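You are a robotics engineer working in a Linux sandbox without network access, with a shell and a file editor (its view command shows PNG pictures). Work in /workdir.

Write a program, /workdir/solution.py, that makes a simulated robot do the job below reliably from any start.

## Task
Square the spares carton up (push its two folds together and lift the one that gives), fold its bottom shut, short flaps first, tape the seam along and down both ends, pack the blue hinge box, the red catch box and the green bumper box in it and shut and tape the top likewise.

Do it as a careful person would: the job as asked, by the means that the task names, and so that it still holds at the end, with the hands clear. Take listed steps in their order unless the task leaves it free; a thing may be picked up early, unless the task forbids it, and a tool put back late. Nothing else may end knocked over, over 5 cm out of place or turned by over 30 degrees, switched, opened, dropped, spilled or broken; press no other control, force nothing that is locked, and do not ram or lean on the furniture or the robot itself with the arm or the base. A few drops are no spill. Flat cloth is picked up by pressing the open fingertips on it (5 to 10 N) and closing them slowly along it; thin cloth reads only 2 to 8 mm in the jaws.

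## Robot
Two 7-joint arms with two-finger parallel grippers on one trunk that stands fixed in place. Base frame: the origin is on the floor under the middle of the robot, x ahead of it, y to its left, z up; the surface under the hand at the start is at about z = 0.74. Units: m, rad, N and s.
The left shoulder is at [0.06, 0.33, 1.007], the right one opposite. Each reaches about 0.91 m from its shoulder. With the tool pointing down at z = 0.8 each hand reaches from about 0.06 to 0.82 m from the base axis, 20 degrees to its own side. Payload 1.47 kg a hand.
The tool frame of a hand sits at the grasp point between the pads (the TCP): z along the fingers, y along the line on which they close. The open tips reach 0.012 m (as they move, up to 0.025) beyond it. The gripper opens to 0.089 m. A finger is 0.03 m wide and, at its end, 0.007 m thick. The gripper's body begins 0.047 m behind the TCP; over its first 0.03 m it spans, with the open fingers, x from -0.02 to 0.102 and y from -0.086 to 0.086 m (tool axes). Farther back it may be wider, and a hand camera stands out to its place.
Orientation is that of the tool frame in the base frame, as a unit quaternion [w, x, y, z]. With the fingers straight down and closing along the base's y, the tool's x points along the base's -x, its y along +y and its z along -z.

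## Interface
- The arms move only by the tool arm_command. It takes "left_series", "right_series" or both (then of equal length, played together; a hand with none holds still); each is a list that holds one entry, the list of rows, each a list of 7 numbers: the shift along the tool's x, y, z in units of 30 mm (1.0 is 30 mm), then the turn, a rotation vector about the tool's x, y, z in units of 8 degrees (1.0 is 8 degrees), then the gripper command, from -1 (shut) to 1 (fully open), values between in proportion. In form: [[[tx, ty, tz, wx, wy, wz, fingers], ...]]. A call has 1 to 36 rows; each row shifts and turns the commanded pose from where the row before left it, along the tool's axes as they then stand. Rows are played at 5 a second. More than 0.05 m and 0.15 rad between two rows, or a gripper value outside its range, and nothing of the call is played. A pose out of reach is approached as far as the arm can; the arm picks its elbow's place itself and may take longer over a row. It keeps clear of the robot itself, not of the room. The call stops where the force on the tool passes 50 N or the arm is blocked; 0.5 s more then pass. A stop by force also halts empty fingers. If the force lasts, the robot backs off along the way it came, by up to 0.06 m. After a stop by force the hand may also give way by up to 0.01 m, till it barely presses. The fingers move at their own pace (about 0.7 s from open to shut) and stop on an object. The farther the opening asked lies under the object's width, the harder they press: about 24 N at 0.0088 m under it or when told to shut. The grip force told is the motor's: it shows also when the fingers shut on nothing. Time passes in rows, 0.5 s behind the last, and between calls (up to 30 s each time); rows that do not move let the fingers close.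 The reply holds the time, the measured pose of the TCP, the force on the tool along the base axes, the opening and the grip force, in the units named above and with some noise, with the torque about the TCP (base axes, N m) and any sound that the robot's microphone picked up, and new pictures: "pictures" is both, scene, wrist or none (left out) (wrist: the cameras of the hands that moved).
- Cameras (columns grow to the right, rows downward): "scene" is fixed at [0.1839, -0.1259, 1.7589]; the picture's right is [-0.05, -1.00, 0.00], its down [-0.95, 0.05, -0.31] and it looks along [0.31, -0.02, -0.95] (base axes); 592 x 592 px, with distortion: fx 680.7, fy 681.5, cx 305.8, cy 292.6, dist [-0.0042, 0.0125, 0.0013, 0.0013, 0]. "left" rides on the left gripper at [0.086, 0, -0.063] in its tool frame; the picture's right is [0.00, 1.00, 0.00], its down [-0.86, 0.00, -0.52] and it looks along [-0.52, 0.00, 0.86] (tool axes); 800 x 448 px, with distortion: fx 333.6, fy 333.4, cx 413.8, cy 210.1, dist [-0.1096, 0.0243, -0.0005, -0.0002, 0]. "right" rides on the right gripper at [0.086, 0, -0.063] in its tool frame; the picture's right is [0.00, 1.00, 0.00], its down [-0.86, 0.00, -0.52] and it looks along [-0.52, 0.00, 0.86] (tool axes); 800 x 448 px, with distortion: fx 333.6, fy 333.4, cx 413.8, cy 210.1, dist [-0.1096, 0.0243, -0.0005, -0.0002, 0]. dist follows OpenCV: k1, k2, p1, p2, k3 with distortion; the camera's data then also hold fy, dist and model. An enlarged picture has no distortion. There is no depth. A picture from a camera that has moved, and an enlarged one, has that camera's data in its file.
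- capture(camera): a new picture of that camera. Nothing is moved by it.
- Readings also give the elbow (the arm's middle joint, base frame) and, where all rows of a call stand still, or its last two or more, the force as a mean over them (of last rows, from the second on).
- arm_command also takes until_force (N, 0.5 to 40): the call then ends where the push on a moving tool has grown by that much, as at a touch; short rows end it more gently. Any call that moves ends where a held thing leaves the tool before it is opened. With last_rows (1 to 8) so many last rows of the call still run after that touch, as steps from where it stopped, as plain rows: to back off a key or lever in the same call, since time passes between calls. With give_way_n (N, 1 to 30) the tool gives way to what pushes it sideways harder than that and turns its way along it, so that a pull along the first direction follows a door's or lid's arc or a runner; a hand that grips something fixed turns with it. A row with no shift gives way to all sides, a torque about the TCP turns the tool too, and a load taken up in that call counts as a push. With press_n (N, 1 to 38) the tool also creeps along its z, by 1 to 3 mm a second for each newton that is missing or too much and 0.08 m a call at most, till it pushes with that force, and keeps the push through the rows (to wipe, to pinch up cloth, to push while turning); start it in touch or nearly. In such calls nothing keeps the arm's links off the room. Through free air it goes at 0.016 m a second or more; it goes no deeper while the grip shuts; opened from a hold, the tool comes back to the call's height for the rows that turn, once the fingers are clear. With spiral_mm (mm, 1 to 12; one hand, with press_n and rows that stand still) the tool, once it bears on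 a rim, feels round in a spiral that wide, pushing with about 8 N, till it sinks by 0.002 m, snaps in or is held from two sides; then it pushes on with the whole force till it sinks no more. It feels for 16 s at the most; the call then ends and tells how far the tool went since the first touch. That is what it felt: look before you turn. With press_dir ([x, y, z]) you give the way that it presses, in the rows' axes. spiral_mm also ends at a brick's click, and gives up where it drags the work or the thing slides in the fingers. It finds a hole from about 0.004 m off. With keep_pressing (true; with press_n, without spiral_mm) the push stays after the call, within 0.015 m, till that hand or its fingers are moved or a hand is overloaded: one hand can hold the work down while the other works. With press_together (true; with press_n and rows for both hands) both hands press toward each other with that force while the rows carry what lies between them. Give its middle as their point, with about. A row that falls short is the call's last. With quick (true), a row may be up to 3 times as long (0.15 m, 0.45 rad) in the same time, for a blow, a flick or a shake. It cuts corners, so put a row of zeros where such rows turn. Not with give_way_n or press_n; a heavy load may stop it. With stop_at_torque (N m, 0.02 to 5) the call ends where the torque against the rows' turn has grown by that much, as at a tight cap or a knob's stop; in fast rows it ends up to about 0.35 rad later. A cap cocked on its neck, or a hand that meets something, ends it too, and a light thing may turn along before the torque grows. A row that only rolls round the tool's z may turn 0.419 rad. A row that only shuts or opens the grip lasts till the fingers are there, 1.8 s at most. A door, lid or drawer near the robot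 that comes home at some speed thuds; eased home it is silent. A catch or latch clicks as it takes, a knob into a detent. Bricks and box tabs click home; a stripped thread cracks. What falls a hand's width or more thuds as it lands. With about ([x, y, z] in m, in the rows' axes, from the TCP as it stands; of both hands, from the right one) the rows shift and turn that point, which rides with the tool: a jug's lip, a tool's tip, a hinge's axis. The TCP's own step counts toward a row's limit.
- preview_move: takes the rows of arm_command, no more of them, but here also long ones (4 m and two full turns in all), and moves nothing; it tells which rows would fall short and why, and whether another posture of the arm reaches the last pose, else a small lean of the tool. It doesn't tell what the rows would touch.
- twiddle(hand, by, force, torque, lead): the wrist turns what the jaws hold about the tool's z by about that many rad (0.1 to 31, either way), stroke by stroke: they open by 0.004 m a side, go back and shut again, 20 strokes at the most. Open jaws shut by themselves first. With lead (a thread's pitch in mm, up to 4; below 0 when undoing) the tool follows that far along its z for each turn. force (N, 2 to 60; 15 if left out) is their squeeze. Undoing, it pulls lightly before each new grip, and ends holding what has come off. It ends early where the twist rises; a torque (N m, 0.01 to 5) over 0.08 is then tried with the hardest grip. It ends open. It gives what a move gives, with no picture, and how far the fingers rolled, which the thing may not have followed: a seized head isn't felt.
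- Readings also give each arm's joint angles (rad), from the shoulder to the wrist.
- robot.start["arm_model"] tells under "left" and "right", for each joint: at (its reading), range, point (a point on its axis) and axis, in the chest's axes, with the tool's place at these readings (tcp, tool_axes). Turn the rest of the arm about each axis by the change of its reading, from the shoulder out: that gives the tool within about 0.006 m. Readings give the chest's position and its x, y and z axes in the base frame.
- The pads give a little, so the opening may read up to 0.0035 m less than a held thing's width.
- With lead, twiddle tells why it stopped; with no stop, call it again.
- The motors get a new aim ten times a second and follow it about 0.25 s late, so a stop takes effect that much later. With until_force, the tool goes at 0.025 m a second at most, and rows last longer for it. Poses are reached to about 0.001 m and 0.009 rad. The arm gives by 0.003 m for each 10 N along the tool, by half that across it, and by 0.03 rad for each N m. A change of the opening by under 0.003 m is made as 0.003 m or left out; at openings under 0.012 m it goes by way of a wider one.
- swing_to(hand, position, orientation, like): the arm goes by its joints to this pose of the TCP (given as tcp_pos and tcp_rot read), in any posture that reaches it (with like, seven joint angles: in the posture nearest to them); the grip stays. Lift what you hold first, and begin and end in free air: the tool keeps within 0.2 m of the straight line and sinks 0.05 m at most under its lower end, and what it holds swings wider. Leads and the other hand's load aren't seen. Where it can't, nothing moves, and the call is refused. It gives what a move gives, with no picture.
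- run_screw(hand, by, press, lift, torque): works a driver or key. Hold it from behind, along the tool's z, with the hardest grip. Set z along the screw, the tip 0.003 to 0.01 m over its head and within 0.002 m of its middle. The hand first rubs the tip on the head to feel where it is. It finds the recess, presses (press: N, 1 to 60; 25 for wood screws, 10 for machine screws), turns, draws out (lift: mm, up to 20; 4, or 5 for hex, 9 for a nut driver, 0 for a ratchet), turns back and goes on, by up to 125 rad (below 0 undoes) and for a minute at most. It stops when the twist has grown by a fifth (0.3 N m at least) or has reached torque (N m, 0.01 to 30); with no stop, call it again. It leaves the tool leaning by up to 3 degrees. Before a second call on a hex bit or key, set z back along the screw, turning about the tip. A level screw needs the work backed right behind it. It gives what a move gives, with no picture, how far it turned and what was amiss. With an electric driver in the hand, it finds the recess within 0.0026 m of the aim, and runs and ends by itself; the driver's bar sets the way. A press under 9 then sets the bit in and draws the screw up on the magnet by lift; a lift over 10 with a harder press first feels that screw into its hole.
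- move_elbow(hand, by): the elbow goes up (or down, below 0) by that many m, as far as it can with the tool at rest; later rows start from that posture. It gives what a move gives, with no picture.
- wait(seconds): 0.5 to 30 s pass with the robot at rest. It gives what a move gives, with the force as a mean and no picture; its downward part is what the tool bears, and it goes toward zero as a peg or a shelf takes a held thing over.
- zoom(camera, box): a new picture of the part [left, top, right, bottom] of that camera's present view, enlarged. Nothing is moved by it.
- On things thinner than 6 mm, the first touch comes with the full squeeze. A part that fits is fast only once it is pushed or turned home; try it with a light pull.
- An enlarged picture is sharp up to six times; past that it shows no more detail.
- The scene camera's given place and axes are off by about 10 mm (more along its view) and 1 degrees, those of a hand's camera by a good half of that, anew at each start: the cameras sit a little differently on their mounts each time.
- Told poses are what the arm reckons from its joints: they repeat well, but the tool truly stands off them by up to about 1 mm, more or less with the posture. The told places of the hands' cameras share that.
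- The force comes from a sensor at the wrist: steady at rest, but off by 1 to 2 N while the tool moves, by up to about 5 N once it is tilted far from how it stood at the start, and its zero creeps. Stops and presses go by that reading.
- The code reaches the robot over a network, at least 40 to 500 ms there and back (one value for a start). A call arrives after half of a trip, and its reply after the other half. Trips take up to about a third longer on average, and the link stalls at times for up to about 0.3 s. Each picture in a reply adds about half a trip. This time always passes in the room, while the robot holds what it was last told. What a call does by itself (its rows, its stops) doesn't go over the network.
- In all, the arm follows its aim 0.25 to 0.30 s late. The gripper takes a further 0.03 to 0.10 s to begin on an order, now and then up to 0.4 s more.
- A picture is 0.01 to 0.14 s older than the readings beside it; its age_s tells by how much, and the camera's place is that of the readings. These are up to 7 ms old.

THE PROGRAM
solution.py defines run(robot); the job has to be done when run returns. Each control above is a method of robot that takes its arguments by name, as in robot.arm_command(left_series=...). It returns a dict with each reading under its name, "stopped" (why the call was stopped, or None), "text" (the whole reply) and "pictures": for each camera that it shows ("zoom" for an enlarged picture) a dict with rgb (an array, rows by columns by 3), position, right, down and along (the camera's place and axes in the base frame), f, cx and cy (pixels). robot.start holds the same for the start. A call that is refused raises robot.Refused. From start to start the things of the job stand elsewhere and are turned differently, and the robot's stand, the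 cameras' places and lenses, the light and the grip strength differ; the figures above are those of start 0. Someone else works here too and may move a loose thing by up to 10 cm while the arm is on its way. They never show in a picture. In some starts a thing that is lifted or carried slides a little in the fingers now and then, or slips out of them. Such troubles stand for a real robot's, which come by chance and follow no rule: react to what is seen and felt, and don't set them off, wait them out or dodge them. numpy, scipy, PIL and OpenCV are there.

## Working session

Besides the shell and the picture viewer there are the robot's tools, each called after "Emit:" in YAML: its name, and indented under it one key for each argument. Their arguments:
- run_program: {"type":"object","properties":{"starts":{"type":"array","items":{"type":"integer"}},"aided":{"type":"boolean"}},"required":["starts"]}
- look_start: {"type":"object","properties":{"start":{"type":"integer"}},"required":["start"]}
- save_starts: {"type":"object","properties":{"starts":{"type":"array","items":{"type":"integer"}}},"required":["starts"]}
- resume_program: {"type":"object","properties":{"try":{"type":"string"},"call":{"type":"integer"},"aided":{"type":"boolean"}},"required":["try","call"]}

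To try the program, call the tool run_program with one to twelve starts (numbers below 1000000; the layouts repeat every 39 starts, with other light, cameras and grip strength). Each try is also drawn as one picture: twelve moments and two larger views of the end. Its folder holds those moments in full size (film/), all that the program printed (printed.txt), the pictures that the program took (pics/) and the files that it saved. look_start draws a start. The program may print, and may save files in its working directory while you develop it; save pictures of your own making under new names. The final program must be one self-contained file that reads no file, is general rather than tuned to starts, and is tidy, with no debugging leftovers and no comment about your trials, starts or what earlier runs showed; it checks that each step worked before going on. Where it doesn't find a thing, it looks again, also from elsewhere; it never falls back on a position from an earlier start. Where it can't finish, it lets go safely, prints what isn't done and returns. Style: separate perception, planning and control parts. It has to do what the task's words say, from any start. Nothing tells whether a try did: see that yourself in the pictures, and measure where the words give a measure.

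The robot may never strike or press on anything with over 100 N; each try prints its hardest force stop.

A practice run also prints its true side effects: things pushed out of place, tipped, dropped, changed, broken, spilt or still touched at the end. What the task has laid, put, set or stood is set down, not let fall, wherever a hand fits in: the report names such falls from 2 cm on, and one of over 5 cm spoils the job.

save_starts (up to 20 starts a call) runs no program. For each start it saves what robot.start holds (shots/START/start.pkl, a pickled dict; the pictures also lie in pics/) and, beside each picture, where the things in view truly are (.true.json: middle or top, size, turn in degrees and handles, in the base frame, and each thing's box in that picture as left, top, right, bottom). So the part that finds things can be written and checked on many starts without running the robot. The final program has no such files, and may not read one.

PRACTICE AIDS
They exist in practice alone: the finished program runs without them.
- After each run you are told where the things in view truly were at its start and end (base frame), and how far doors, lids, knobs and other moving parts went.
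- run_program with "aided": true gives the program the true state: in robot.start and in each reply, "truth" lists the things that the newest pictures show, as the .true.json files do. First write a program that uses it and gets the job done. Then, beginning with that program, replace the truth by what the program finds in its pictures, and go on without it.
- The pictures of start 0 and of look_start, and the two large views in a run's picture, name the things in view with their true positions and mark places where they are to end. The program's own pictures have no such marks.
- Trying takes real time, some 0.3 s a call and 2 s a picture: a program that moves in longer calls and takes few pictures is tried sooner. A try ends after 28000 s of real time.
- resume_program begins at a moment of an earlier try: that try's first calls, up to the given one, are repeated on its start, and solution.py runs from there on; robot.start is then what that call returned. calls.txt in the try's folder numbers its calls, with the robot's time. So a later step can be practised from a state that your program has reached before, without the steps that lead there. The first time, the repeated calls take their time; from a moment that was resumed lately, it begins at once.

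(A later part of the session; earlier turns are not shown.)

```bash
cd /workdir; cat prog/p0*.py
```

```text
"""Squares a flat carton up, shuts and tapes its bottom, packs three boxes and shuts and tapes its top.

The parts of this file: geometry and the shapes of things, perception (the two hand cameras),
planning (poses and paths), control (the arms), and the job itself.
"""
import itertools
import math
import re
from contextlib import suppress
from dataclasses import dataclass, field, replace
from functools import lru_cache, partial
from math import cos, pi, radians as rad, sin

import cv2
import numpy as np
from scipy.ndimage import map_coordinates
from scipy.spatial.transform import Rotation


class Failure(Exception):
    """A step could not be done."""


# ======================================================================================
# Geometry
# ======================================================================================

X, Y, Z = np.eye(3)
HANDS = ("left", "right")
SIDE = {"left": -1, "right": 1}  # the end or side of the carton at which each hand works
TABLE = 0.74


def norm(v):
    return float(np.linalg.norm(v))


def unit(v):
    return np.asarray(v, float) / norm(v)


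def level(heading):
    """The horizontal unit vector with this heading."""
    return np.array([cos(heading), sin(heading), 0.0])


def on_table(xy, height=0.0):
    return np.array([xy[0], xy[1], TABLE + height])


def wrap(angle, period=2 * pi):
    return (angle + period / 2) % period - period / 2


def rotation(vector):
    return cv2.Rodrigues(np.asarray(vector, float))[0]


def rotation_vector(matrix):
    return Rotation.from_matrix(matrix).as_rotvec()


def frame(z, x):
    """Axes with this z, and with x as near as can be to the one given."""
    z = unit(z)
    x = unit(x - z * (x @ z))
    return np.column_stack([x, np.cross(z, x), z])


def leaning(ahead, lean, camera=None):
    """Axes of a hand that points down, its tips leading toward `ahead`; the camera trails unless told."""
    return frame(ahead * sin(lean) - Z * cos(lean), -ahead if camera is None else camera)


@dataclass(frozen=True)
class Pose:
    """Place and axes of a TCP, and the opening of the jaws (None: as they are)."""
    p: np.ndarray
    R: np.ndarray
    gap: float = None

    def moved(self, shift):
        return replace(self, p=self.p + shift)

    def backed(self, distance):
        return self.moved(-self.R[:, 2] * distance)

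    def at_height(self, z):
        return self.moved(Z * (z - self.p[2]))

    def opened(self, gap):
        return replace(self, gap=gap)

    def then(self, other):
        """The pose that is `other` when seen from this one."""
        return Pose(self.p + self.R @ other.p, self.R @ other.R)

    def inverse(self):
        return Pose(-self.R.T @ self.p, self.R.T)

    def is_near(self, other, distance, angle):
        return norm(self.p - other.p) < distance and norm(rotation_vector(self.R.T @ other.R)) < angle

    def nudged(self, v):
        """Shifted by v[:3] and turned by v[3:], in its own axes."""
        return self.then(Pose(v[:3], rotation(v[3:])))


# ======================================================================================
# Shapes of the hand and of the things
# ======================================================================================

OPEN, SHUT = 0.0887, 0.0
FINGER_HALF_WIDTH = 0.0155
FINGER_THICKNESS = 0.0075
CAMERA_PLACE = np.array([0.086, 0.0, -0.063])
CAMERA_PITCH = rad(31)


def tip_reach(gap):
    """How far the fingertips stand beyond the TCP; they swing on links as the jaws open."""
    return math.sqrt(0.055 ** 2 - (gap / 2 - 0.0082) ** 2) - 0.030


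def fingertips_at(point, axes, gap, x=0.0, y=0.0):
    """The pose that puts the spot (x, y) of the plane of the fingertips at `point`."""
    return Pose(point - axes @ [x, y, tip_reach(gap)], axes, gap)


@dataclass(frozen=True)
class Block:
    """A cuboid: its middle, its axes as columns and its half sizes. With no height it is a disc."""
    middle: np.ndarray
    axes: np.ndarray
    half: np.ndarray

    def points(self, shares, inset=0.0):
        """The points of a grid through the block; `shares` runs from -1 to 1 along each of its axes."""
        grid = np.array(list(itertools.product(*shares))) * np.maximum(self.half - inset, 0)
        return self.middle + grid @ self.axes.T

    def corners(self):
        return self.points([(-1, 1)] * 3)


CARD = 0.0035
LENGTH, WIDTH = 0.200, 0.140  # inside the carton
LONG_WALL, SHORT_WALL = 0.101, 0.0935  # heights, from crease to crease
FLAP = 0.071
FLAP_INSET = 0.003
FLAT_CORNER = rad(2)
LYING, BOTTOM_UP, UPRIGHT = "lying", "bottom up", "upright"
LONG_FLAPS, SHORT_FLAPS = {"left": 0, "right": 2}, {"left": 3, "right": 1}  # the walls, by the hand that folds them


@dataclass(frozen=True)
class Carton:
    """The carton. `xy` is its axis when it stands, and the middle of its lowest wall when it lies.

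    `corner` is the angle at its folds (near 0: flat). `flaps` holds the angles (0: open, pi/2: shut)
    of the four flaps at its upper end, or the end left of `heading` when it lies, then of the other four.
    """
    stance: str
    xy: np.ndarray
    heading: float
    corner: float = pi / 2
    flaps: np.ndarray = field(default_factory=lambda: np.zeros(8))

    @property
    def along(self):
        return level(self.heading)

    @property
    def across(self):
        return level(self.heading + pi / 2)

    @property
    def middle(self):
        if self.stance == LYING:
            slant = self.along * cos(self.corner) + Z * sin(self.corner)
            return on_table(self.xy, CARD) + slant * WIDTH / 2
        return on_table(self.xy, LONG_WALL / 2 + (FLAP if self.stance == BOTTOM_UP else CARD / 2))

    @property
    def top(self):
        """The middle of the upper face of the standing carton, once that is shut."""
        return self.middle + Z * (LONG_WALL + CARD) / 2

    def parameters(self):
        return np.r_[self.xy, self.heading, self.corner, self.flaps]

    def with_parameters(self, v):
        return replace(self, xy=v[:2], heading=v[2], corner=v[3], flaps=v[4:])

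    def with_flap(self, i, angle):
        return replace(self, flaps=np.where(np.arange(8) == i, angle, self.flaps))

    def is_at(self, place, distance, angle):
        return (self.stance == place.stance and norm(self.xy - place.xy) < distance
                and abs(wrap(self.heading - place.heading)) < angle)

    def walls(self):
        """The four walls, with axes that run round the carton, outward and toward its upper end."""
        along = self.along
        inward, axis = (Z, self.across) if self.stance == LYING else (self.across, Z)
        slant = along * cos(self.corner) + inward * sin(self.corner)
        end = along * sin(self.corner) - inward * cos(self.corner)
        return [Block(self.middle + offset + outward * CARD / 2, np.column_stack([run, outward, axis]),
                      np.array([length, CARD, height]) / 2)
                for offset, run, outward, length, height in ((-slant * WIDTH / 2, along, -inward, LENGTH, LONG_WALL),
                                                             (along * LENGTH / 2, slant, end, WIDTH, SHORT_WALL),
                                                             (slant * WIDTH / 2, along, inward, LENGTH, LONG_WALL),
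                                                             (-along * LENGTH / 2, slant, -end, WIDTH, SHORT_WALL))]

    def blocks(self):
        walls = self.walls()
        return walls + [flap_of(wall, angle, end) for end, angles in ((1, self.flaps[:4]), (-1, self.flaps[4:]))
                        for wall, angle in zip(walls, angles)]


def flap_of(wall, angle, end=1):
    """The flap at one end of a wall, with axes along its crease, out of its face and toward its free edge."""
    run, outward, axis = wall.axes.T
    way, face = end * axis * cos(angle) - outward * sin(angle), outward * cos(angle) + end * axis * sin(angle)
    return Block(wall.middle + end * axis * wall.half[2] + way * FLAP / 2, np.column_stack([run, face, way]),
                 np.array([wall.half[0] - FLAP_INSET, CARD / 2, FLAP / 2]))


BOX_SIZES = {"blue": (0.095, 0.052, 0.036), "red": (0.075, 0.048, 0.038), "green": (0.060, 0.040, 0.028)}


@dataclass(frozen=True)
class Box:
    """A box on the table; `size` is its length (along `heading`), width and height as it lies."""
    colour: str
    xy: np.ndarray
    heading: float
    size: tuple

    def parameters(self):
        return np.r_[self.xy, self.heading]

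    def with_parameters(self, v):
        return replace(self, xy=v[:2], heading=v[2])

    def is_at(self, place, distance, angle):
        return (self.size == place.size and norm(self.xy - place.xy) < distance
                and abs(wrap(self.heading - place.heading, pi)) < angle)

    def blocks(self):
        return [Block(on_table(self.xy, self.size[2] / 2), rotation(Z * self.heading), np.array(self.size) / 2)]


# The tape gun's own axes: x from the handle to the nose, z along the roller, origin in its middle.
GUN_HALF_THICKNESS = 0.029
GUN_ROLLER = np.array([0.1415, -0.0505, 0.0])
GUN_GRIP = np.array([-0.058, -0.017, 0.003])
GUN_HANDLE_WIDTH = 0.022
ROLLER_RADIUS = 0.012
GUN_CORE = Block(np.array([0.0363, 0.010, 0.0264]), np.eye(3), np.array([0.0373, 0.0373, 0.0]))
GUN_HANDLE = Block(np.array([-0.0885, -0.017, 0.0]), np.eye(3), np.array([0.063, 0.0107, 0.0114]))


@dataclass(frozen=True)
class Gun:
    """The tape gun, at `pose` nudged by `nudge`. Its blocks are its red parts: the roll's core and the handle."""
    pose: Pose
    nudge: np.ndarray = field(default_factory=lambda: np.zeros(6))

    @staticmethod
    def lying(xy, heading):
        return Gun(Pose(on_table(xy, GUN_HALF_THICKNESS), rotation(Z * heading)))

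    @property
    def place(self):
        return self.pose.nudged(self.nudge)

    def parameters(self):
        return self.nudge

    def with_parameters(self, v):
        return replace(self, nudge=v)

    def blocks(self):
        place = self.place
        return [Block(place.p + place.R @ part.middle, place.R, part.half) for part in (GUN_CORE, GUN_HANDLE)]
```

```bash
cd /workdir; cat prog/p1*.py
```

```text
# ======================================================================================
# Perception: pictures
# ======================================================================================

# A colour's hue, how far that may stray, and its least strength, in the plane of
# log(red / green) and log(blue / green) that has the table's grey as its origin.
TINTS = {"card": (rad(-64), rad(17), 0.33), "red": (rad(-14), rad(24), 0.45),
         "blue": (rad(146), rad(32), 0.33), "green": (rad(-152), rad(32), 0.28)}


@dataclass
class Camera:
    """What is learnt about a hand's camera: how it sees grey, and how it truly sits on its mount."""
    grey: np.ndarray = None
    mount: np.ndarray = field(default_factory=lambda: np.zeros(6))


class View:
    """One picture from a hand's camera, taken with the TCP at `tool`."""

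    def __init__(self, picture, camera, tool):
        self.picture, self.camera, self.tool = picture, camera, tool
        self.told = Pose(np.array(picture["position"]),
                         np.column_stack([picture["right"], picture["down"], picture["along"]]))
        self.lens = np.array([[picture["f"], 0, picture["cx"]], [0, picture["fy"], picture["cy"]], [0, 0, 1]])
        self.distortion = np.array(picture["dist"])
        red, green, blue = cv2.split(np.log(cv2.GaussianBlur(picture["rgb"].astype(np.float32), (0, 0), 0.8) + 8))
        self.image = cv2.merge([red - green, blue - green, green])
        self.clear = self._beside_fingers()
        if camera.grey is None:
            camera.grey = self._table_grey()
        self.image[..., :2] -= camera.grey
        self._masks = {}

    def _beside_fingers(self):
        """1 where the hand's own fingers are not in the way."""
        clear = np.ones(self.image.shape[:2], np.float32)
        inner, tip = self.tool.gap / 2, tip_reach(self.tool.gap)
        for side in (-1, 1):
            corners = np.array([(x * FINGER_HALF_WIDTH, side * (inner + y), z) for x in (-1, 1)
                                for y, z in ((0, tip), (0.008, tip), (0, -0.04), (0.03, -0.04))])
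            pixels = self.project(self.tool.p + corners @ self.tool.R.T)
            cv2.fillConvexPoly(clear, cv2.convexHull(pixels.astype(np.int32)), 0)
        clear[-25:] = 0
        size = 25 if self.camera.mount.any() else 65
        return cv2.erode(clear, cv2.getStructuringElement(cv2.MORPH_ELLIPSE, (size, size)))

    def _table_grey(self):
        ground = np.array([on_table(xy) for xy in grid((0.36, 0.74), (-0.6, 0.34), 0.01)])
        pixels = self.project(ground)
        tints = self.sample(self.image, pixels[self.sample(self.clear, pixels) == 1])[:, :2]
        return np.median(tints[np.linalg.norm(tints - [0, -0.06], axis=1) < 0.2], axis=0)

    @property
    def eye(self):
        return self.told.nudged(self.camera.mount)

    def project(self, points, eye=None):
        """The pixels at which points appear; those far outside the picture are only told to be outside."""
        eye = eye or self.eye
        local = (points - eye.p) @ eye.R
        x, y = np.moveaxis(np.clip(local[..., :2] / np.maximum(local[..., 2:], 1e-3), -1.6, 1.6), -1, 0)
        k1, k2, p1, p2, k3 = self.distortion
        r = x * x + y * y
        scale = 1 + r * (k1 + r * (k2 + r * k3))
        bent = np.stack([x * scale + 2 * p1 * x * y + p2 * (r + 2 * x * x),
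                         y * scale + 2 * p2 * x * y + p1 * (r + 2 * y * y)], -1)
        return bent * np.diag(self.lens)[:2] + self.lens[:2, 2]

    def point_at(self, pixel, height):
        """The point that is seen at a pixel, if it lies `height` above the table."""
        x, y = cv2.undistortPoints(np.array([[pixel]], float), self.lens, self.distortion).ravel()
        eye = self.eye
        ray = eye.R @ [x, y, 1]
        return eye.p + ray * (TABLE + height - eye.p[2]) / min(ray[2], -1e-3)

    @staticmethod
    def sample(image, pixels, outside=0.0):
        columns, rows = np.moveaxis(pixels, -1, 0)
        layers = [map_coordinates(layer, [rows, columns], order=1, cval=outside) for layer in cv2.split(image)]
        return layers[0] if len(layers) == 1 else np.stack(layers, -1)

    def mask(self, colour):
        """1 where the picture has this colour, 0 where it has not, 0.5 where a finger hides it."""
        if colour not in self._masks:
            hue, stray, least = TINTS[colour]
            a, b = cv2.split(cv2.GaussianBlur(self.image, (0, 0), 0.8))[:2]
            has = (abs(wrap(np.arctan2(b, a) - hue)) < stray) & (np.hypot(a, b) > least)
            self._masks[colour] = np.where(self.clear > 0, has, 0.5).astype(np.float32)
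        return self._masks[colour]

    def shows(self, colour, points):
        return self.sample(self.mask(colour), self.project(points), outside=0.5)

    def patches(self, colour):
        """The convex outlines of the patches of this colour."""
        joined = cv2.morphologyEx((self.mask(colour) == 1).astype(np.uint8), cv2.MORPH_CLOSE, np.ones((5, 5), np.uint8))
        contours, _ = cv2.findContours(joined, cv2.RETR_EXTERNAL, cv2.CHAIN_APPROX_SIMPLE)
        hulls = [cv2.convexHull(contour).astype(np.float32) for contour in contours]
        return [hull for hull in hulls if cv2.contourArea(hull) > 100]


def grid(xs, ys, step):
    return np.array(list(itertools.product(np.arange(xs[0], xs[1] + 1e-9, step), np.arange(ys[0], ys[1] + 1e-9, step))))


def centroid(hull):
    moments = cv2.moments(hull)
    return np.array([moments["m10"], moments["m01"]]) / moments["m00"]


# ======================================================================================
# Perception: fitting a shape to the edges in pictures
# ======================================================================================

EDGE_STEP = 0.005
CLEAR_EDGE = 0.05  # the change of colour from pixel to pixel that counts as an edge


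@lru_cache(None)
def edges_of(half):
    """Points on a block's edges in its own axes, the way each edge runs, and the two faces that meet there."""
    if half[2] == 0:
        angles = np.arange(0, 2 * pi, 0.5 * EDGE_STEP / half[0])
        return [(level(a) * half[0], level(a + pi / 2), np.zeros(3)) for a in angles]
    return [(faces * half + run * place, run, faces)
            for run, length in zip(np.eye(3), half) if length > CARD / 2
            for faces in np.array(list(itertools.product((-1, 0, 1), repeat=3))) if np.all(abs(faces) == 1 - run)
            for place in np.linspace(-length, length, 4 + int(2 * length / EDGE_STEP))[1:-1]]


def hidden(points, owners, blocks, eye):
    """Which points a block other than their own hides from `eye`."""
    behind = np.zeros(len(points), bool)
    for i, block in enumerate(blocks):
        if block.half[2] > 0:
            start, way = (points - block.middle) @ block.axes, (eye - points) @ block.axes + 1e-9
            crossings = (np.array([-1, 1])[:, None, None] * (block.half + 0.0004) - start) / way
            enter, leave = crossings.min(0).max(1), crossings.max(0).min(1)
            behind |= (enter < leave) & (leave > 0) & (owners != i)
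    return behind


class Contour:
    """The points on the blocks' edges that stand out against what lies behind them in a view."""

    def __init__(self, view, blocks, only=None):
        self.view = view
        eye, parts = view.eye.p, []
        for i in range(len(blocks)) if only is None else only:
            local, run, faces = edge_table(tuple(blocks[i].half))
            facing = (faces * ((eye - blocks[i].middle) @ blocks[i].axes) > blocks[i].half) & (faces != 0)
            keep = (facing.sum(1) == 1) | ~faces.any(1)
            parts.append((np.full(keep.sum(), i), local[keep], run[keep]))
        self.owners, self.local, run = map(np.concatenate, zip(*parts))
        points = self.points(blocks)
        pixels = view.project(points)
        along = view.project(self.points(blocks, run * 0.001)) - pixels
        outward = view.project(self.points(blocks, self.local * 0.02)) - pixels
        normals = along[:, ::-1] * [1, -1] / (np.linalg.norm(along, axis=1, keepdims=True) + 1e-9)
        normals *= np.sign((normals * outward).sum(1, keepdims=True))
        keep = (view.sample(view.clear, pixels) == 1) & ~hidden(points, self.owners, blocks, eye)
        self.owners, self.local, self.pixels, self.normals = (a[keep] for a in (self.owners, self.local, pixels, normals))

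    def points(self, blocks, shift=0.0):
        middles, axes = np.array([b.middle for b in blocks]), np.array([b.axes for b in blocks])
        return middles[self.owners] + np.einsum("nij,nj->ni", axes[self.owners], self.local + shift)

    def search(self, colour, reach):
        """For each point, how far out the likeliest edge within `reach` pixels lies, and how clear it is (0 to 1)."""
        steps = np.arange(-reach - 2, reach + 3)
        pixels = self.pixels[:, None] + self.normals[:, None] * steps[:, None]
        profile = self.view.sample(self.view.image, pixels, outside=np.nan)
        slope = np.nan_to_num(profile[:, 2:] - profile[:, :-2]) / 2
        strength = np.maximum(-slope[..., :2] @ level(TINTS[colour][0])[:2], 0)
        # Card also stands out against card, by its shade; the other things are darker than the table.
        strength += 0.6 * (abs(slope[..., 2]) if colour == "card" else np.maximum(slope[..., 2], 0))
        before, here, after = strength[:, :-2], strength[:, 1:-1], strength[:, 2:]
        clearness = np.minimum(here / CLEAR_EDGE, 1) * ((here >= before) & (here > after))
        best = np.arange(len(here)), (clearness * here ** 0.3 / (1 + (steps[2:-2] / reach) ** 2)).argmax(1)
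        between = (after - before)[best] / (2 * np.maximum(2 * here - before - after, 1e-6)[best])
        return steps[2:-2][best[1]] + np.clip(between, -0.5, 0.5), clearness[best]

    def support(self, colour):
        """For each point, how well the picture bears it out (0 to 1)."""
        offsets, clearness = self.search(colour, 3)
        return clearness ** 2 * np.exp(-(offsets / 2.0) ** 2)


@lru_cache(None)
def edge_table(half):
    return [np.array(column) for column in zip(*edges_of(half))]


def fit(views, thing, colour, spread, reaches=(12, 8, 5, 3, 3), cameras=()):
    """Moves `thing` onto its edges in the views; `spread` tells how far each of its parameters may be off.

    The mounts of the given cameras are corrected along with it.
    Returns the thing, and the share of its contour that the views bear out.
    """
    count = len(spread)
    start = np.concatenate([thing.parameters()] + [np.zeros(6) for _ in cameras])
    spread = np.concatenate([spread] + [MOUNT_SPREAD for _ in cameras])
    values = np.concatenate([thing.parameters()] + [camera.mount for camera in cameras])

    def blocks_at(v):
        for i, camera in enumerate(cameras):
            camera.mount = v[count + 6 * i:count + 6 * i + 6]
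        return thing.with_parameters(v[:count]).blocks()

    def shifts(v):
        blocks = blocks_at(v)
        return np.concatenate([((c.view.project(c.points(blocks)) - c.pixels) * c.normals).sum(1) for c in contours])

    for reach in reaches:
        contours = [Contour(view, blocks_at(values)) for view in views]
        offsets, clearness = map(np.concatenate, zip(*(contour.search(colour, reach) for contour in contours)))
        jacobian = np.column_stack([shifts(values + step) for step in np.diag(spread * 0.001)]) / 0.001
        step = np.zeros(len(values))
        for _ in range(8):
            weights = 0.1 * clearness ** 2 / (1 + ((offsets - jacobian @ step) / (0.3 * reach)) ** 2) ** 2
            step = np.linalg.solve(jacobian.T @ (jacobian * weights[:, None]) + np.eye(len(values)),
                                   jacobian.T @ (weights * offsets) - (values - start) / spread)
        values = values + step * spread
    support = np.concatenate([Contour(view, blocks_at(values)).support(colour) for view in views])
    return thing.with_parameters(values[:count]), support.sum() / max(len(support), 30)


MOUNT_SPREAD = np.array([0.008, 0.008, 0.02, 0.014, 0.014, 0.014])


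def best_placement(views, colour, points, pivot, spots, turns):
    """The spot for `pivot`, and the turn about it, that put the most of `points` on this colour; and that share."""
    shifts = np.c_[spots - pivot[:2], np.zeros(len(spots))][:, None]
    shares = np.array([np.mean([view.shows(colour, pivot + (points - pivot) @ rotation(Z * turn).T + shifts).mean(1)
                                for view in views], axis=0) for turn in turns])
    turn, spot = np.unravel_index(shares.argmax(), shares.shape)
    return spots[spot], turns[turn], shares.max()


# ======================================================================================
# Perception: the things
# ======================================================================================

SURE = 0.55  # a fit that the views bear out this well is trusted
TABLE_SPOTS = grid((0.2, 0.9), (-0.5, 0.4), 0.016)


def best_of(fits):
    return max(fits, key=lambda found: found[1], default=(None, 0.0))


def place_carton(views, guess, spots, turns):
    """The guessed carton at the place where its colour is seen, and how much of it has that colour there."""
    points = np.vstack([block.points([(-1, -0.33, 0.33, 1), (0,), (-1, 1)], inset=0.01) for block in guess.blocks()])
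    xy, turn, share = best_placement(views, "card", points, on_table(guess.xy), spots, turns)
    return replace(guess, xy=xy, heading=guess.heading + turn), share


def spot_flat_carton(views):
    """Roughly where the flat carton lies, but not which way round."""
    return place_carton(views, Carton(LYING, np.zeros(2), 0.0, FLAT_CORNER), TABLE_SPOTS, np.radians(np.arange(0, 180, 6)))


def find_flat_carton(views, cameras):
    """The flat carton, whose slots tell which way round it lies. The cameras are calibrated on it."""
    found, _ = spot_flat_carton(views)
    turned = replace(found, xy=2 * found.middle[:2] - found.xy, heading=found.heading - pi)

    def calibrate(carton):
        return fit(views, carton, "card", np.r_[0.02, 0.02, 0.2, np.full(9, 0.002)], (30, 20, 14, 9, 6, 4, 3, 3), cameras)
    return calibrate(best_of(map(calibrate, (found, turned)))[0])


def fit_carton(views, guess):
    """The carton as it is near the guess, its upper flaps at whatever angles they have."""
    lying = guess.stance == LYING
    spread = np.r_[0.02, 0.02, 0.2, 0.2 if lying else 0.06, np.full(4, 0.03 if lying else 0.15), np.full(4, 0.03)]
    carton, _ = fit(views, guess, "card", spread)
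    for i in () if lying else (0, 2, 1, 3):
        carton = max((carton.with_flap(i, angle) for angle in np.radians(np.arange(-72, 94, 3))),
                     key=lambda trial: flap_support(views, trial, i) - 8 * abs(trial.flaps[i] - guess.flaps[i]))
    return fit(views, carton, "card", spread, (5, 3, 3))


def flap_support(views, carton, i):
    blocks = carton.blocks()
    face = blocks[4 + i].points([np.linspace(-1, 1, 7), (0,), (0, 1)], inset=0.004)
    return sum((Contour(view, blocks, [4 + i]).support("card") - 0.4).sum() - 4 * (view.shows("card", face) == 0).sum()
               for view in views)


def find_carton(views, guesses):
    """The carton, which should be like the first guess but may be like another, and may have moved."""
    found = fit_carton(views, guesses[0])
    if found[1] > 0.66:
        return found
    guesses = guesses + [replace(guess, corner=rad(corner)) for guess in guesses[:1] if guess.stance == LYING
                         for corner in (2, 25, 45, 65, 85)]
    placed = [place_carton(views, guess, guess.xy + grid((-0.18, 0.18), (-0.18, 0.18), 0.015),
                           np.radians(np.arange(-42, 43, 7)))[0] for guess in guesses]
    return best_of([found] + [fit_carton(views, guess) for guess in placed])


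def tape_contrast(view, points, aside):
    """By how much the picture is more orange at the points than to either side of them; 0 where it does not show them."""
    pixels = [view.project(points + aside * offset) for offset in (-0.01, 0.01, -0.042, 0.042)]
    tints = [view.sample(view.image, where)[:, :2] for where in pixels]
    redder, bluer = ((tints[0] + tints[1] - tints[2] - tints[3]) / 2).T
    shown = np.all([view.sample(view.clear, where) == 1 for where in pixels], axis=0)
    return shown * (redder + 0.5 * np.maximum(-bluer, 0))


def find_tape(views, carton):
    """For the seam and for each end wall below it, the share of it that shows tape."""
    stretches = [(Z, carton.top + np.outer(np.linspace(-0.09, 0.09, 13), carton.along))]
    stretches += [(outward, carton.top + outward * (LENGTH / 2 + CARD) - np.outer(np.linspace(0.016, 0.04, 5), Z))
                  for outward in (-carton.along, carton.along)]
    return [np.mean(np.max([tape_contrast(view, points, carton.across) * (unit(view.eye.p - points[0]) @ outward > 0.25)
                            for view in views], axis=0) > 0.07) for outward, points in stretches]


def overlap(view, hull, box):
    """How nearly a patch has the outline of the box (0 to 1)."""
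    outline = cv2.convexHull(view.project(box.blocks()[0].corners()).astype(np.float32))
    common, _ = cv2.intersectConvexConvex(hull, outline)
    return common / (cv2.contourArea(hull) + cv2.contourArea(outline) - common)


def fit_box(view, guess, reaches=(8, 5, 3, 3)):
    return fit([view], guess, guess.colour, np.array([0.01, 0.01, 0.3]), reaches)


def find_box(views, colour, gun=None):
    """The box of this colour on the table, whichever face it lies on. The gun's red parts are passed over."""
    length, width, height = BOX_SIZES[colour]
    guesses = []
    for view in views:
        for hull in view.patches(colour):
            for size in ((length, width, height), (length, height, width), (width, height, length)):
                middle = view.point_at(centroid(hull), size[2] / 2)
                if (0.15 < middle[0] < 1.05 and -0.8 < middle[1] < 0.55
                        and not (gun and any(norm(middle - part.middle) < 0.05 for part in gun.blocks()))):
                    boxes = [Box(colour, middle[:2], heading, size) for heading in np.radians(np.arange(0, 180, 12))]
                    guesses += [(overlap(view, hull, box), view, hull, box) for box in boxes]
    fits = []
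    for _, view, hull, guess in sorted(guesses, key=lambda g: -g[0])[:15]:
        box, support = fit_box(view, guess)
        fits.append((box, support * overlap(view, hull, box) * (1.0 if box.size[2] == height else 0.7)))
    return best_of(fits)


def lies_there(view, box):
    """Whether the box still lies where it did."""
    seen, support = fit_box(view, box, (20, 12, 8, 5, 3))
    return support > 0.3 and seen.is_at(box, 0.008, rad(10))


def shows_inside(views, carton, colour):
    """Whether a box of this colour is seen inside the open carton."""
    inside = Block(on_table(carton.xy, 0.04), rotation(Z * carton.heading), np.array([LENGTH, WIDTH, 0.0]) / 2)
    points = inside.points([np.linspace(-1, 1, 40), np.linspace(-1, 1, 28), (0,)], inset=0.002)
    return any(((view.shows(colour, points) == 1) & ~hidden(points, -1, carton.blocks(), view.eye.p)).sum() > 12
               for view in views)


def find_gun(views):
    """The gun on the table, found by the red core of its roll and its red handle."""
    core, handle = Gun.lying(np.zeros(2), 0.0).blocks()
    points = np.vstack([core.middle + [level(a) * 0.03 for a in np.arange(0, 2 * pi, pi / 5)],
                        handle.points([np.linspace(-1, 1, 10), (0,), (1,)], inset=0.004)])
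    fits = []
    for view in views:
        spots = [view.point_at(centroid(hull), core.middle[2] - TABLE)[:2] for hull in view.patches("red")]
        if spots:
            xy, turn, share = best_placement([view], "red", points, core.middle, np.array(spots),
                                             np.radians(np.arange(0, 360, 2)))
            guess = Gun.lying(xy - (rotation(Z * turn) @ GUN_CORE.middle)[:2], turn)
            gun, support = fit([view], guess, "red", np.array([0.01, 0.01, 1e-4, 1e-4, 1e-4, 0.1]), (8, 5, 3, 3))
            fits.append((gun, support * share))
    return best_of(fits)


def find_gun_hold(view, hold):
    """Where the hand is in the axes of the gun that it holds about as `hold` says."""
    spread = np.array([0.01, 0.002, 0.01, 0.03, 0.2, 0.03])
    gun, support = best_of(fit([view], Gun(view.tool.then(guess.inverse())), "red", spread, (40, 25, 15, 8, 5, 3, 3))
                           for guess in [hold] + [hold.moved(X * slide) for slide in (-0.015, 0.015)])
    return gun.place.inverse().then(view.tool), support
```

```bash
cd /workdir; cat prog/p2*.py
```

```text
# ======================================================================================
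# Planning: the arms' kinematics
# ======================================================================================

USUAL_POSTURE = np.array([0.0, 0.3, 0.0, 1.6, 0.0, 1.2, 0.0])


class ArmModel:
    """Tells which poses an arm reaches, and which way round its wrist has to turn to get there."""

    def __init__(self, start, hand):
        data = start["arm_model"][hand]
        origin, chest = np.array(start["chest position"]), np.array(start["chest axes"])
        self.zero = np.array(data["at"])
        self.low, self.high = np.array(data["range"]).T
        self.low[5] = -0.35  # the arm does not follow a line on which its wrist would flip over
        self.points = origin + np.array(data["point"]) @ chest
        self.axes = np.array([unit(axis) for axis in data["axis"]]) @ chest
        x, _, z = np.array(data["tool_axes"]) @ chest
        self.tool = Pose(origin + np.array(data["tcp"]) @ chest, frame(z, x))
        self.shoulder = self.points[0]

    def chain(self, joints):
        """The tool's pose, and a point on each joint's axis and that axis."""
        turn, shift = np.eye(3), np.zeros(3)
        points, axes = np.empty((7, 3)), np.empty((7, 3))
        for i, angle in enumerate(joints - self.zero):
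            points[i], axes[i] = turn @ self.points[i] + shift, turn @ self.axes[i]
            step = rotation(axes[i] * angle)
            turn, shift = step @ turn, step @ (shift - points[i]) + points[i]
        return Pose(turn @ self.tool.p + shift, turn @ self.tool.R), points, axes

    def solve(self, goal, joints, rounds=50):
        """The joint angles for `goal` that are found from `joints`, elbow high, and the error that is left."""
        for i in range(rounds):
            tool, points, axes = self.chain(joints)
            error = np.r_[goal.p - tool.p, 0.3 * rotation_vector(goal.R @ tool.R.T)]
            jacobian = np.vstack([np.cross(axes, tool.p - points).T, 0.3 * axes.T])
            inverse = jacobian.T @ np.linalg.inv(jacobian @ jacobian.T + 1e-4 * np.eye(6))
            step = inverse @ error * min(1.0, 0.1 / (norm(error) + 1e-9))
            if i < 0.7 * rounds:
                wish = np.maximum(0, self.low + 0.4 - joints) - np.maximum(0, joints - self.high + 0.4)
                wish[:3] += 0.5 * np.cross(axes[:3], points[3] - points[:3])[:, 2]
                step += wish - inverse @ jacobian @ wish
            joints = np.clip(joints + step * min(1.0, 0.4 / (abs(step).max() + 1e-9)), self.low, self.high)
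        return joints, norm(error)

    def posture(self, goal, near=USUAL_POSTURE):
        """The best joint angles for `goal` near the given ones, and the error that is left."""
        def cost(solution):
            joints, error = solution
            leeway = min(0.3, (joints - self.low).min(), (self.high - joints).min())
            return 1000 * error + abs(joints - near) @ [1, 1, 1, 1, 0.7, 0.5, 0.2] - 5 * leeway
        return min((self.solve(goal, np.r_[near[:4], np.clip(near[4] + roll, -3, 3), near[5], twist])
                    for roll in (0, 1.5, -1.5) for twist in (-2, 0, 2)), key=cost)

    def reaches(self, goal, leeway=0.025):
        """Whether `goal` is in reach, with some length of arm and some turn of the joints to spare."""
        joints, error = self.posture(goal.moved(unit(goal.p - self.shoulder) * leeway))
        return error < 1e-3 and min((joints - self.low).min(), (self.high - joints).min()) > 0.15

    def within_reach(self, goal):
        """`goal`, drawn in toward the shoulder if the arm is too short for it."""
        inward = unit((self.shoulder - goal.p) * [1, 1, 0])
        while norm(goal.backed(0.2).p - self.shoulder) > 0.62 and not self.reaches(goal, 0.01):
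            goal = goal.moved(inward * 0.03)
        return goal

    def transit(self, start, goal, joints, goal_joints):
        """Rows along the straight line to `goal`, turned as the joints would turn the tool; or None."""
        count = 2
        while count < 100:
            rows = [Pose(start.p + (goal.p - start.p) * s, self.chain(joints + (goal_joints - joints) * s)[0].R, goal.gap)
                    for s in np.arange(1, count) / count] + [goal]
            turns = [norm(rotation_vector(a.R.T @ b.R)) for a, b in zip([start] + rows, rows)]
            if norm(goal.p - start.p) / count < 0.045 and max(turns) < 0.14:
                return rows
            count += 1 + count // 6
        return None


def is_contorted(joints, planned):
    """Whether the wrist has gone round the other way than planned, or the shoulder has wound itself up."""
    return abs(joints[4] - planned[4]) > 2.5 or abs(joints[0] - joints[2]) > 2.6


# ======================================================================================
# Planning: where the work is done, and where to look from
# ======================================================================================

# The carton's places: at each of them both arms reach all that they have to do there.
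FOR_SQUARING = Carton(LYING, np.array([0.525, -0.03]), rad(-109), FLAT_CORNER)
FOR_TURNING = Carton(LYING, np.array([0.50, -0.06]), rad(-102))
FOR_TAPING = Carton(BOTTOM_UP, np.array([0.44, -0.18]), rad(-127))
LOOK_BEARING = {"left": rad(75), "right": rad(-60)}
ASIDE = {hand: Pose(np.array([0.40, -0.40 * SIDE[hand], 1.05]), leaning(-X, 0.0), OPEN) for hand in HANDS}


def look_pose(target, bearing, out, up):
    """The pose whose camera, `out` from the target toward `bearing` and `up` above it, looks at it."""
    axes = leaning(-level(bearing), math.atan2(out, up) - CAMERA_PITCH)
    return Pose(target + level(bearing) * out + Z * up - axes @ CAMERA_PLACE, axes, OPEN)


def looks_at(target, turn=0.0, out=0.27, up=0.33):
    """Poses for both hands to look at something from either side; `turn` brings them round toward the robot."""
    target = np.clip(target, [0.38, -0.25, TABLE], [0.58, 0.1, 1.0])
    return {hand: look_pose(target, LOOK_BEARING[hand] - SIDE[hand] * turn, out, up) for hand in HANDS}


def overviews(ahead):
    """Poses from which the two cameras see the table from above, `ahead` of the robot."""
    return {hand: look_pose(on_table([ahead, y]), 0.0, 0.0, 0.48) for hand, y in (("left", 0.18), ("right", -0.33))}


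# ======================================================================================
# Planning: the carton
# ======================================================================================

SQUEEZE_GAP, CLAMP_GAP, STRADDLE_GAP = 0.05, 0.06, 0.065
CLAMP_SLOPE = rad(35)


def drag_path(carton, goal):
    """Each hand's waypoints for sliding the carton to `goal`, pressed flat under its shut fingertips."""
    carton = replace(carton, corner=FLAT_CORNER)
    turn = wrap(goal.heading - carton.heading)
    skew = -pi / 2 - turn / 2 - carton.heading  # keeps the hands side by side all the way
    spread = 1 / max(abs(cos(skew)) / 0.14, abs(sin(skew)) / 0.10)
    stages = [(carton.middle, carton.heading)]
    stages += [(goal.middle, carton.heading + turn * s) for s in np.linspace(0, 1, 2 + int(abs(turn) / rad(10)))]
    paths = {}
    for hand in HANDS:
        axes = leaning(level(SIDE[hand] * rad(25)), rad(22), level(-SIDE[hand] * rad(20)))
        paths[hand] = [fingertips_at(middle + level(heading + skew) * SIDE[hand] * spread + Z * 0.012, axes, SHUT)
                       for middle, heading in stages]
    return paths


def at_fold(carton, hand, lean, distance=0.0):
    """The hand behind its fold of the lying carton, the heels of its fingertips on the table.

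    The lean sets how high the leading edges of the fingertips are.
    """
    inward = -SIDE[hand] * carton.along
    fold = on_table(carton.xy) - inward * (LENGTH / 2 + (WIDTH if hand == "right" else 0.0))
    edge = fold - inward * distance + Z * 2 * FINGER_HALF_WIDTH * sin(lean)
    return fingertips_at(edge, leaning(inward, lean), SQUEEZE_GAP, x=-FINGER_HALF_WIDTH)


def lifted_fold(carton, corner):
    """Where the fold that gives is when the carton has opened to the angle `corner`."""
    return on_table(carton.xy, CARD) + carton.along * (LENGTH / 2 + WIDTH * cos(corner)) + Z * WIDTH * sin(corner)


def lift_path(carton, touching, squeeze, corners):
    """Each hand's waypoints, from the poses where they touch the folds; `squeeze` eases as the carton opens."""
    paths = {hand: [] for hand in HANDS}
    for corner in corners:
        share = np.interp(corner, np.radians([4, 7, 10, 15, 25, 40]), [1.0, 0.9, 0.73, 0.45, 0.23, 0.08])
        below_fold = np.interp(corner, np.radians([25, 50]), [0.0, 0.004])
        rise = lifted_fold(carton, corner) - lifted_fold(carton, FLAT_CORNER) - Z * below_fold
        paths["left"].append(touching["left"].moved(carton.along * squeeze * share))
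        paths["right"].append(touching["right"].moved(rise - carton.along * squeeze * share))
    return paths


def backstop(carton, corner):
    """The left hand at the foot of its end wall, leaning back so that the wall can come over."""
    lean, lift = rad(44), 0.002
    height = 2 * FINGER_HALF_WIDTH * sin(lean) + lift - CARD
    inward = min(0.014, (height * cos(corner) - CARD) / sin(corner))
    return at_fold(carton, "left", lean, -inward).moved(Z * lift)


def straddle(carton, corner, pressing):
    """The right hand astride the lifted fold: one finger behind the end wall, the other over the upper wall."""
    lean = rad(25)
    axes = leaning(-carton.along, lean, carton.across)
    depth = STRADDLE_GAP * sin(lean) + pressing
    tip = (lifted_fold(carton, corner) + (carton.along + Z) * CARD
           - Z * depth - carton.along * depth * min(math.tan(lean), 1 / math.tan(corner)))
    return fingertips_at(tip, axes, STRADDLE_GAP, y=math.copysign(STRADDLE_GAP / 2, axes[:, 1] @ carton.along))


def clamp(middle, heading, roll, spread=0.0):
    """Both hands with their fingertips on the end walls, or `spread` away; they turn the carton by `roll`."""
    up = Z * cos(roll) + level(heading + pi / 2) * sin(roll)
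    poses = {}
    for hand in HANDS:
        outward = SIDE[hand] * level(heading)
        axes = frame(-outward * cos(CLAMP_SLOPE) - up * sin(CLAMP_SLOPE), -up)
        poses[hand] = fingertips_at(middle + outward * (LENGTH / 2 + CARD + spread), axes, CLAMP_GAP,
                                    x=-FINGER_HALF_WIDTH)
    return poses


def next_carry(carton, stance):
    """The carton after one more carry on its way to stand for taping, and the angles between which the hands roll."""
    same, swapped = carton.flaps, np.roll(carton.flaps, 4)
    if carton.stance == stance:
        return replace(FOR_TAPING, stance=stance, flaps=same), np.radians([15, 15])
    if carton.stance == BOTTOM_UP:
        return replace(FOR_TURNING, flaps=swapped), np.radians([20, -70])
    if stance == BOTTOM_UP:
        return replace(FOR_TAPING, flaps=swapped), np.radians([-68, 22])
    return replace(FOR_TURNING, stance=UPRIGHT, flaps=same), np.radians([45, -45])


def carry_path(carton, goal, rolls, spread):
    """Each hand's waypoints for taking the clamped carton to just above `goal`, rolling from one angle to the other."""
    turn = wrap(goal.heading - carton.heading)
    height = 0.16 if rolls[0] != rolls[1] else carton.middle[2] - TABLE + 0.015
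    stages = [clamp(on_table(carton.xy + (goal.xy - carton.xy) * s, height), carton.heading + turn * s,
                    rolls[0] + (rolls[1] - rolls[0]) * s, spread) for s in np.linspace(0, 1, 13)]
    return together(stages + [clamp(goal.middle + Z * 0.008, goal.heading, rolls[1], spread)])


def on_flap(wall, angle, radius, axes, side=1):
    """Shut fingertips on the outer (1) or inner (-1) side of a wall's upper flap, `radius` from the crease."""
    flap = flap_of(wall, angle)
    _, face, way = flap.axes.T
    clear = CARD / 2 + FINGER_HALF_WIDTH * abs(face @ axes[:, 0]) + FINGER_THICKNESS * abs(face @ axes[:, 1])
    return fingertips_at(flap.middle + way * (radius - FLAP / 2) + face * side * clear, axes, SHUT)


def on_short_flaps(carton, angle):
    walls = {hand: carton.walls()[i] for hand, i in SHORT_FLAPS.items()}
    return {hand: on_flap(wall, angle, 0.052, leaning(-wall.axes[:, 1], rad(20))) for hand, wall in walls.items()}


def on_long_flaps(carton, angle, radius=0.05):
    walls = {hand: carton.walls()[i] for hand, i in LONG_FLAPS.items()}
    return {hand: on_flap(wall, angle, radius, leaning(-wall.axes[:, 1], rad(40), -carton.along))
            for hand, wall in walls.items()}


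def inside_long_flaps(carton, angle):
    walls = {hand: carton.walls()[i] for hand, i in LONG_FLAPS.items()}
    return {hand: on_flap(wall, angle, 0.056, leaning(-wall.axes[:, 1], rad(22), -carton.along), side=-1)
            for hand, wall in walls.items()}


def sweep(poses_at, start, end):
    """Each hand's path through the poses that belong to the angles from `start` to `end`."""
    return together([poses_at(angle) for angle in np.linspace(start, end, 2 + int(abs(end - start) / rad(12)))])


def together(stages):
    """Each hand's path through a list of poses for both."""
    return {hand: [stage[hand] for stage in stages] for hand in stages[0]}


def shifted(poses, shift):
    return {hand: pose.moved(shift) for hand, pose in poses.items()}


def parted(poses, carton, distance):
    """The poses with each hand that much farther out toward its end of the carton."""
    return {hand: pose.moved(SIDE[hand] * carton.along * distance) for hand, pose in poses.items()}


# ======================================================================================
# Planning: the tape gun
# ======================================================================================

# The hand in the gun's axes. It leans so that the handle rests against its body and the gun cannot droop.
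GUN_HOLD = Pose(GUN_GRIP, leaning(X, rad(47), X))
GUN_GAP = 0.05


def above_gun(gun):
    return gun.place.then(GUN_HOLD).moved(Z * 0.12).backed(0.03).opened(OPEN)


def taping_pose(carton, hold, along, up, tilt, across=0.0):
    """The hand's pose with the roller `along` the seam and `up` from its middle; the handle leads by `tilt`."""
    nose = -Z * cos(tilt) - carton.along * sin(tilt)
    axes = frame(carton.across, nose)
    roller = carton.top + carton.along * along + carton.across * across + Z * up
    return Pose(roller + axes @ (hold.p - GUN_ROLLER), axes @ hold.R)


def carrying_pose(carton):
    """The hand's pose with the gun hanging nose down between its place and the carton, and higher than that."""
    return taping_pose(carton, GUN_HOLD, 0.20, 0.07, rad(20), 0.09)


# ======================================================================================
# Planning: the boxes
# ======================================================================================

GRIP_DEPTH = 0.013
PACKING_LEAN = rad(9)  # keeps the camera clear of the carton's side
FINGER_ROOM = 0.008
HOVER = 0.10  # the height above a grasp from which the hand takes a last look
# Where the boxes go along the carton, in turn, and how far the hand rolls to keep its knuckles off the end wall.
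SLOTS = [(-0.060, rad(22)), (0.062, rad(-22)), (0.002, 0.0)]


@dataclass(frozen=True)
class Grasp:
    """A way to take a box: the hand, the turn of its camera from the box's length, and its lean."""
    hand: str
    turn: float
    lean: float

    def width(self, box):
        return box.size[1 if abs(sin(self.turn)) < 0.5 else 0]

    def pose(self, box):
        ahead = level(box.heading + self.turn)
        tips = on_table(box.xy, box.size[2] - GRIP_DEPTH)
        pose = fingertips_at(tips, leaning(ahead, self.lean, ahead), self.width(box))
        return pose.opened(min(self.width(box) + 2 * FINGER_ROOM, OPEN))


def distance_to_box(point, box):
    offset = abs(rotation(Z * box.heading)[:2, :2].T @ (point[:2] - box.xy))
    return norm(np.maximum(offset - np.array(box.size[:2]) / 2, 0))


def finger_clearance(grasp, box, others):
    """How near the open fingers come to the other boxes."""
    pose = grasp.pose(box)
    ahead = level(box.heading + grasp.turn)
    corners = [on_table(box.xy) + pose.R[:, 1] * side * (pose.gap / 2 + 0.02) + ahead * x
               for side in (-1, 1) for x in (FINGER_HALF_WIDTH, 0.0, -FINGER_HALF_WIDTH - 0.03 * sin(grasp.lean))]
    return min((distance_to_box(corner, other) for corner in corners for other in others), default=1.0)


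def choose_grasp(box, others, models, hands, leans, turns=(0.0, pi, pi / 2, -pi / 2)):
    """The most upright grasp that is in reach and has room for the fingers, or None."""
    def awkwardness(grasp):
        outward = unit(on_table(box.xy) - on_table(models[grasp.hand].shoulder))
        return grasp.lean + 0.1 * hands.index(grasp.hand) - 0.1 * level(box.heading + grasp.turn) @ outward
    for grasp in sorted((Grasp(hand, turn, lean) for hand in hands for turn in turns for lean in leans), key=awkwardness):
        if grasp.width(box) < OPEN - 0.01 and finger_clearance(grasp, box, others) > 0.003 and all(
                models[grasp.hand].reaches(pose) for pose in (grasp.pose(box), grasp.pose(box).moved(Z * HOVER))):
            return grasp
    return None


def packing_grasp(box, others, models):
    return choose_grasp(box, others, models, ("left",), [PACKING_LEAN], (0.0, pi))


def moving_grasp(box, others, models):
    return choose_grasp(box, others, models, HANDS, np.radians([10, 25, 40]))


def in_the_way(box, carton):
    """Whether the box lies where the carton is to be slid and squared, or where the left hand works at it."""
    goal = FOR_SQUARING
    start = replace(carton, corner=FLAT_CORNER).middle if carton.stance == LYING else goal.middle
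    discs = [(start + (goal.middle - start) * s, 0.222) for s in np.linspace(0, 1, 8)]
    discs += [(goal.middle - goal.along * distance, 0.065) for distance in (0.20, 0.25, 0.30)]
    return any(distance_to_box(middle, box) < radius for middle, radius in discs)


def parking(box, grasp, others, carton, models):
    """The box at the nearest free place beside the work, where the left hand can take it later; or None."""
    places = [replace(box, xy=np.array([x, y]), heading=rad(10) - grasp.turn)
              for x in np.arange(0.39, 0.70, 0.015) for y in np.arange(0.15, 0.311, 0.02)]
    for place in sorted(places, key=lambda place: norm(place.xy - box.xy) - 2 * place.xy[1]):
        if (not in_the_way(place, carton) and all(norm(place.xy - other.xy) > 0.115 for other in others)
                and models[grasp.hand].reaches(grasp.pose(place))):
            return place
    return None


def pull_path(box, hand, models):
    """Where shut fingertips press on a far box, and where they draw it to."""
    outward = unit(on_table(box.xy) - on_table(models[hand].shoulder))
    start = fingertips_at(on_table(box.xy, box.size[2]) + outward * 0.004, leaning(outward, rad(50), outward), SHUT,
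                          x=-FINGER_HALF_WIDTH)
    return start, start.moved(-outward * 0.15)


def packing_path(carton, grasp, box, slot):
    """The hand's poses above the carton, and when the box that it holds meets the carton's floor."""
    along, roll = slot
    placed = replace(box, xy=carton.xy + carton.along[:2] * along, heading=carton.heading + pi / 2 - grasp.turn)
    pose = grasp.pose(placed).moved(Z * 2 * CARD)
    edge = on_table(placed.xy, 2 * CARD) + carton.along * math.copysign(box.size[1] / 2, roll)
    turn = rotation(carton.across * roll)
    pose = Pose(edge + turn @ (pose.p - edge), turn @ pose.R)
    return pose.moved(Z * 0.19 - carton.along * 0.03 * np.sign(roll)), pose


def spreading_pose(carton):
    """Shut fingertips between the two boxes at the carton's ends."""
    tips = on_table(carton.xy, 0.021) + carton.along * SLOTS[2][0]
    return fingertips_at(tips, leaning(carton.across, PACKING_LEAN, carton.across), SHUT)
```

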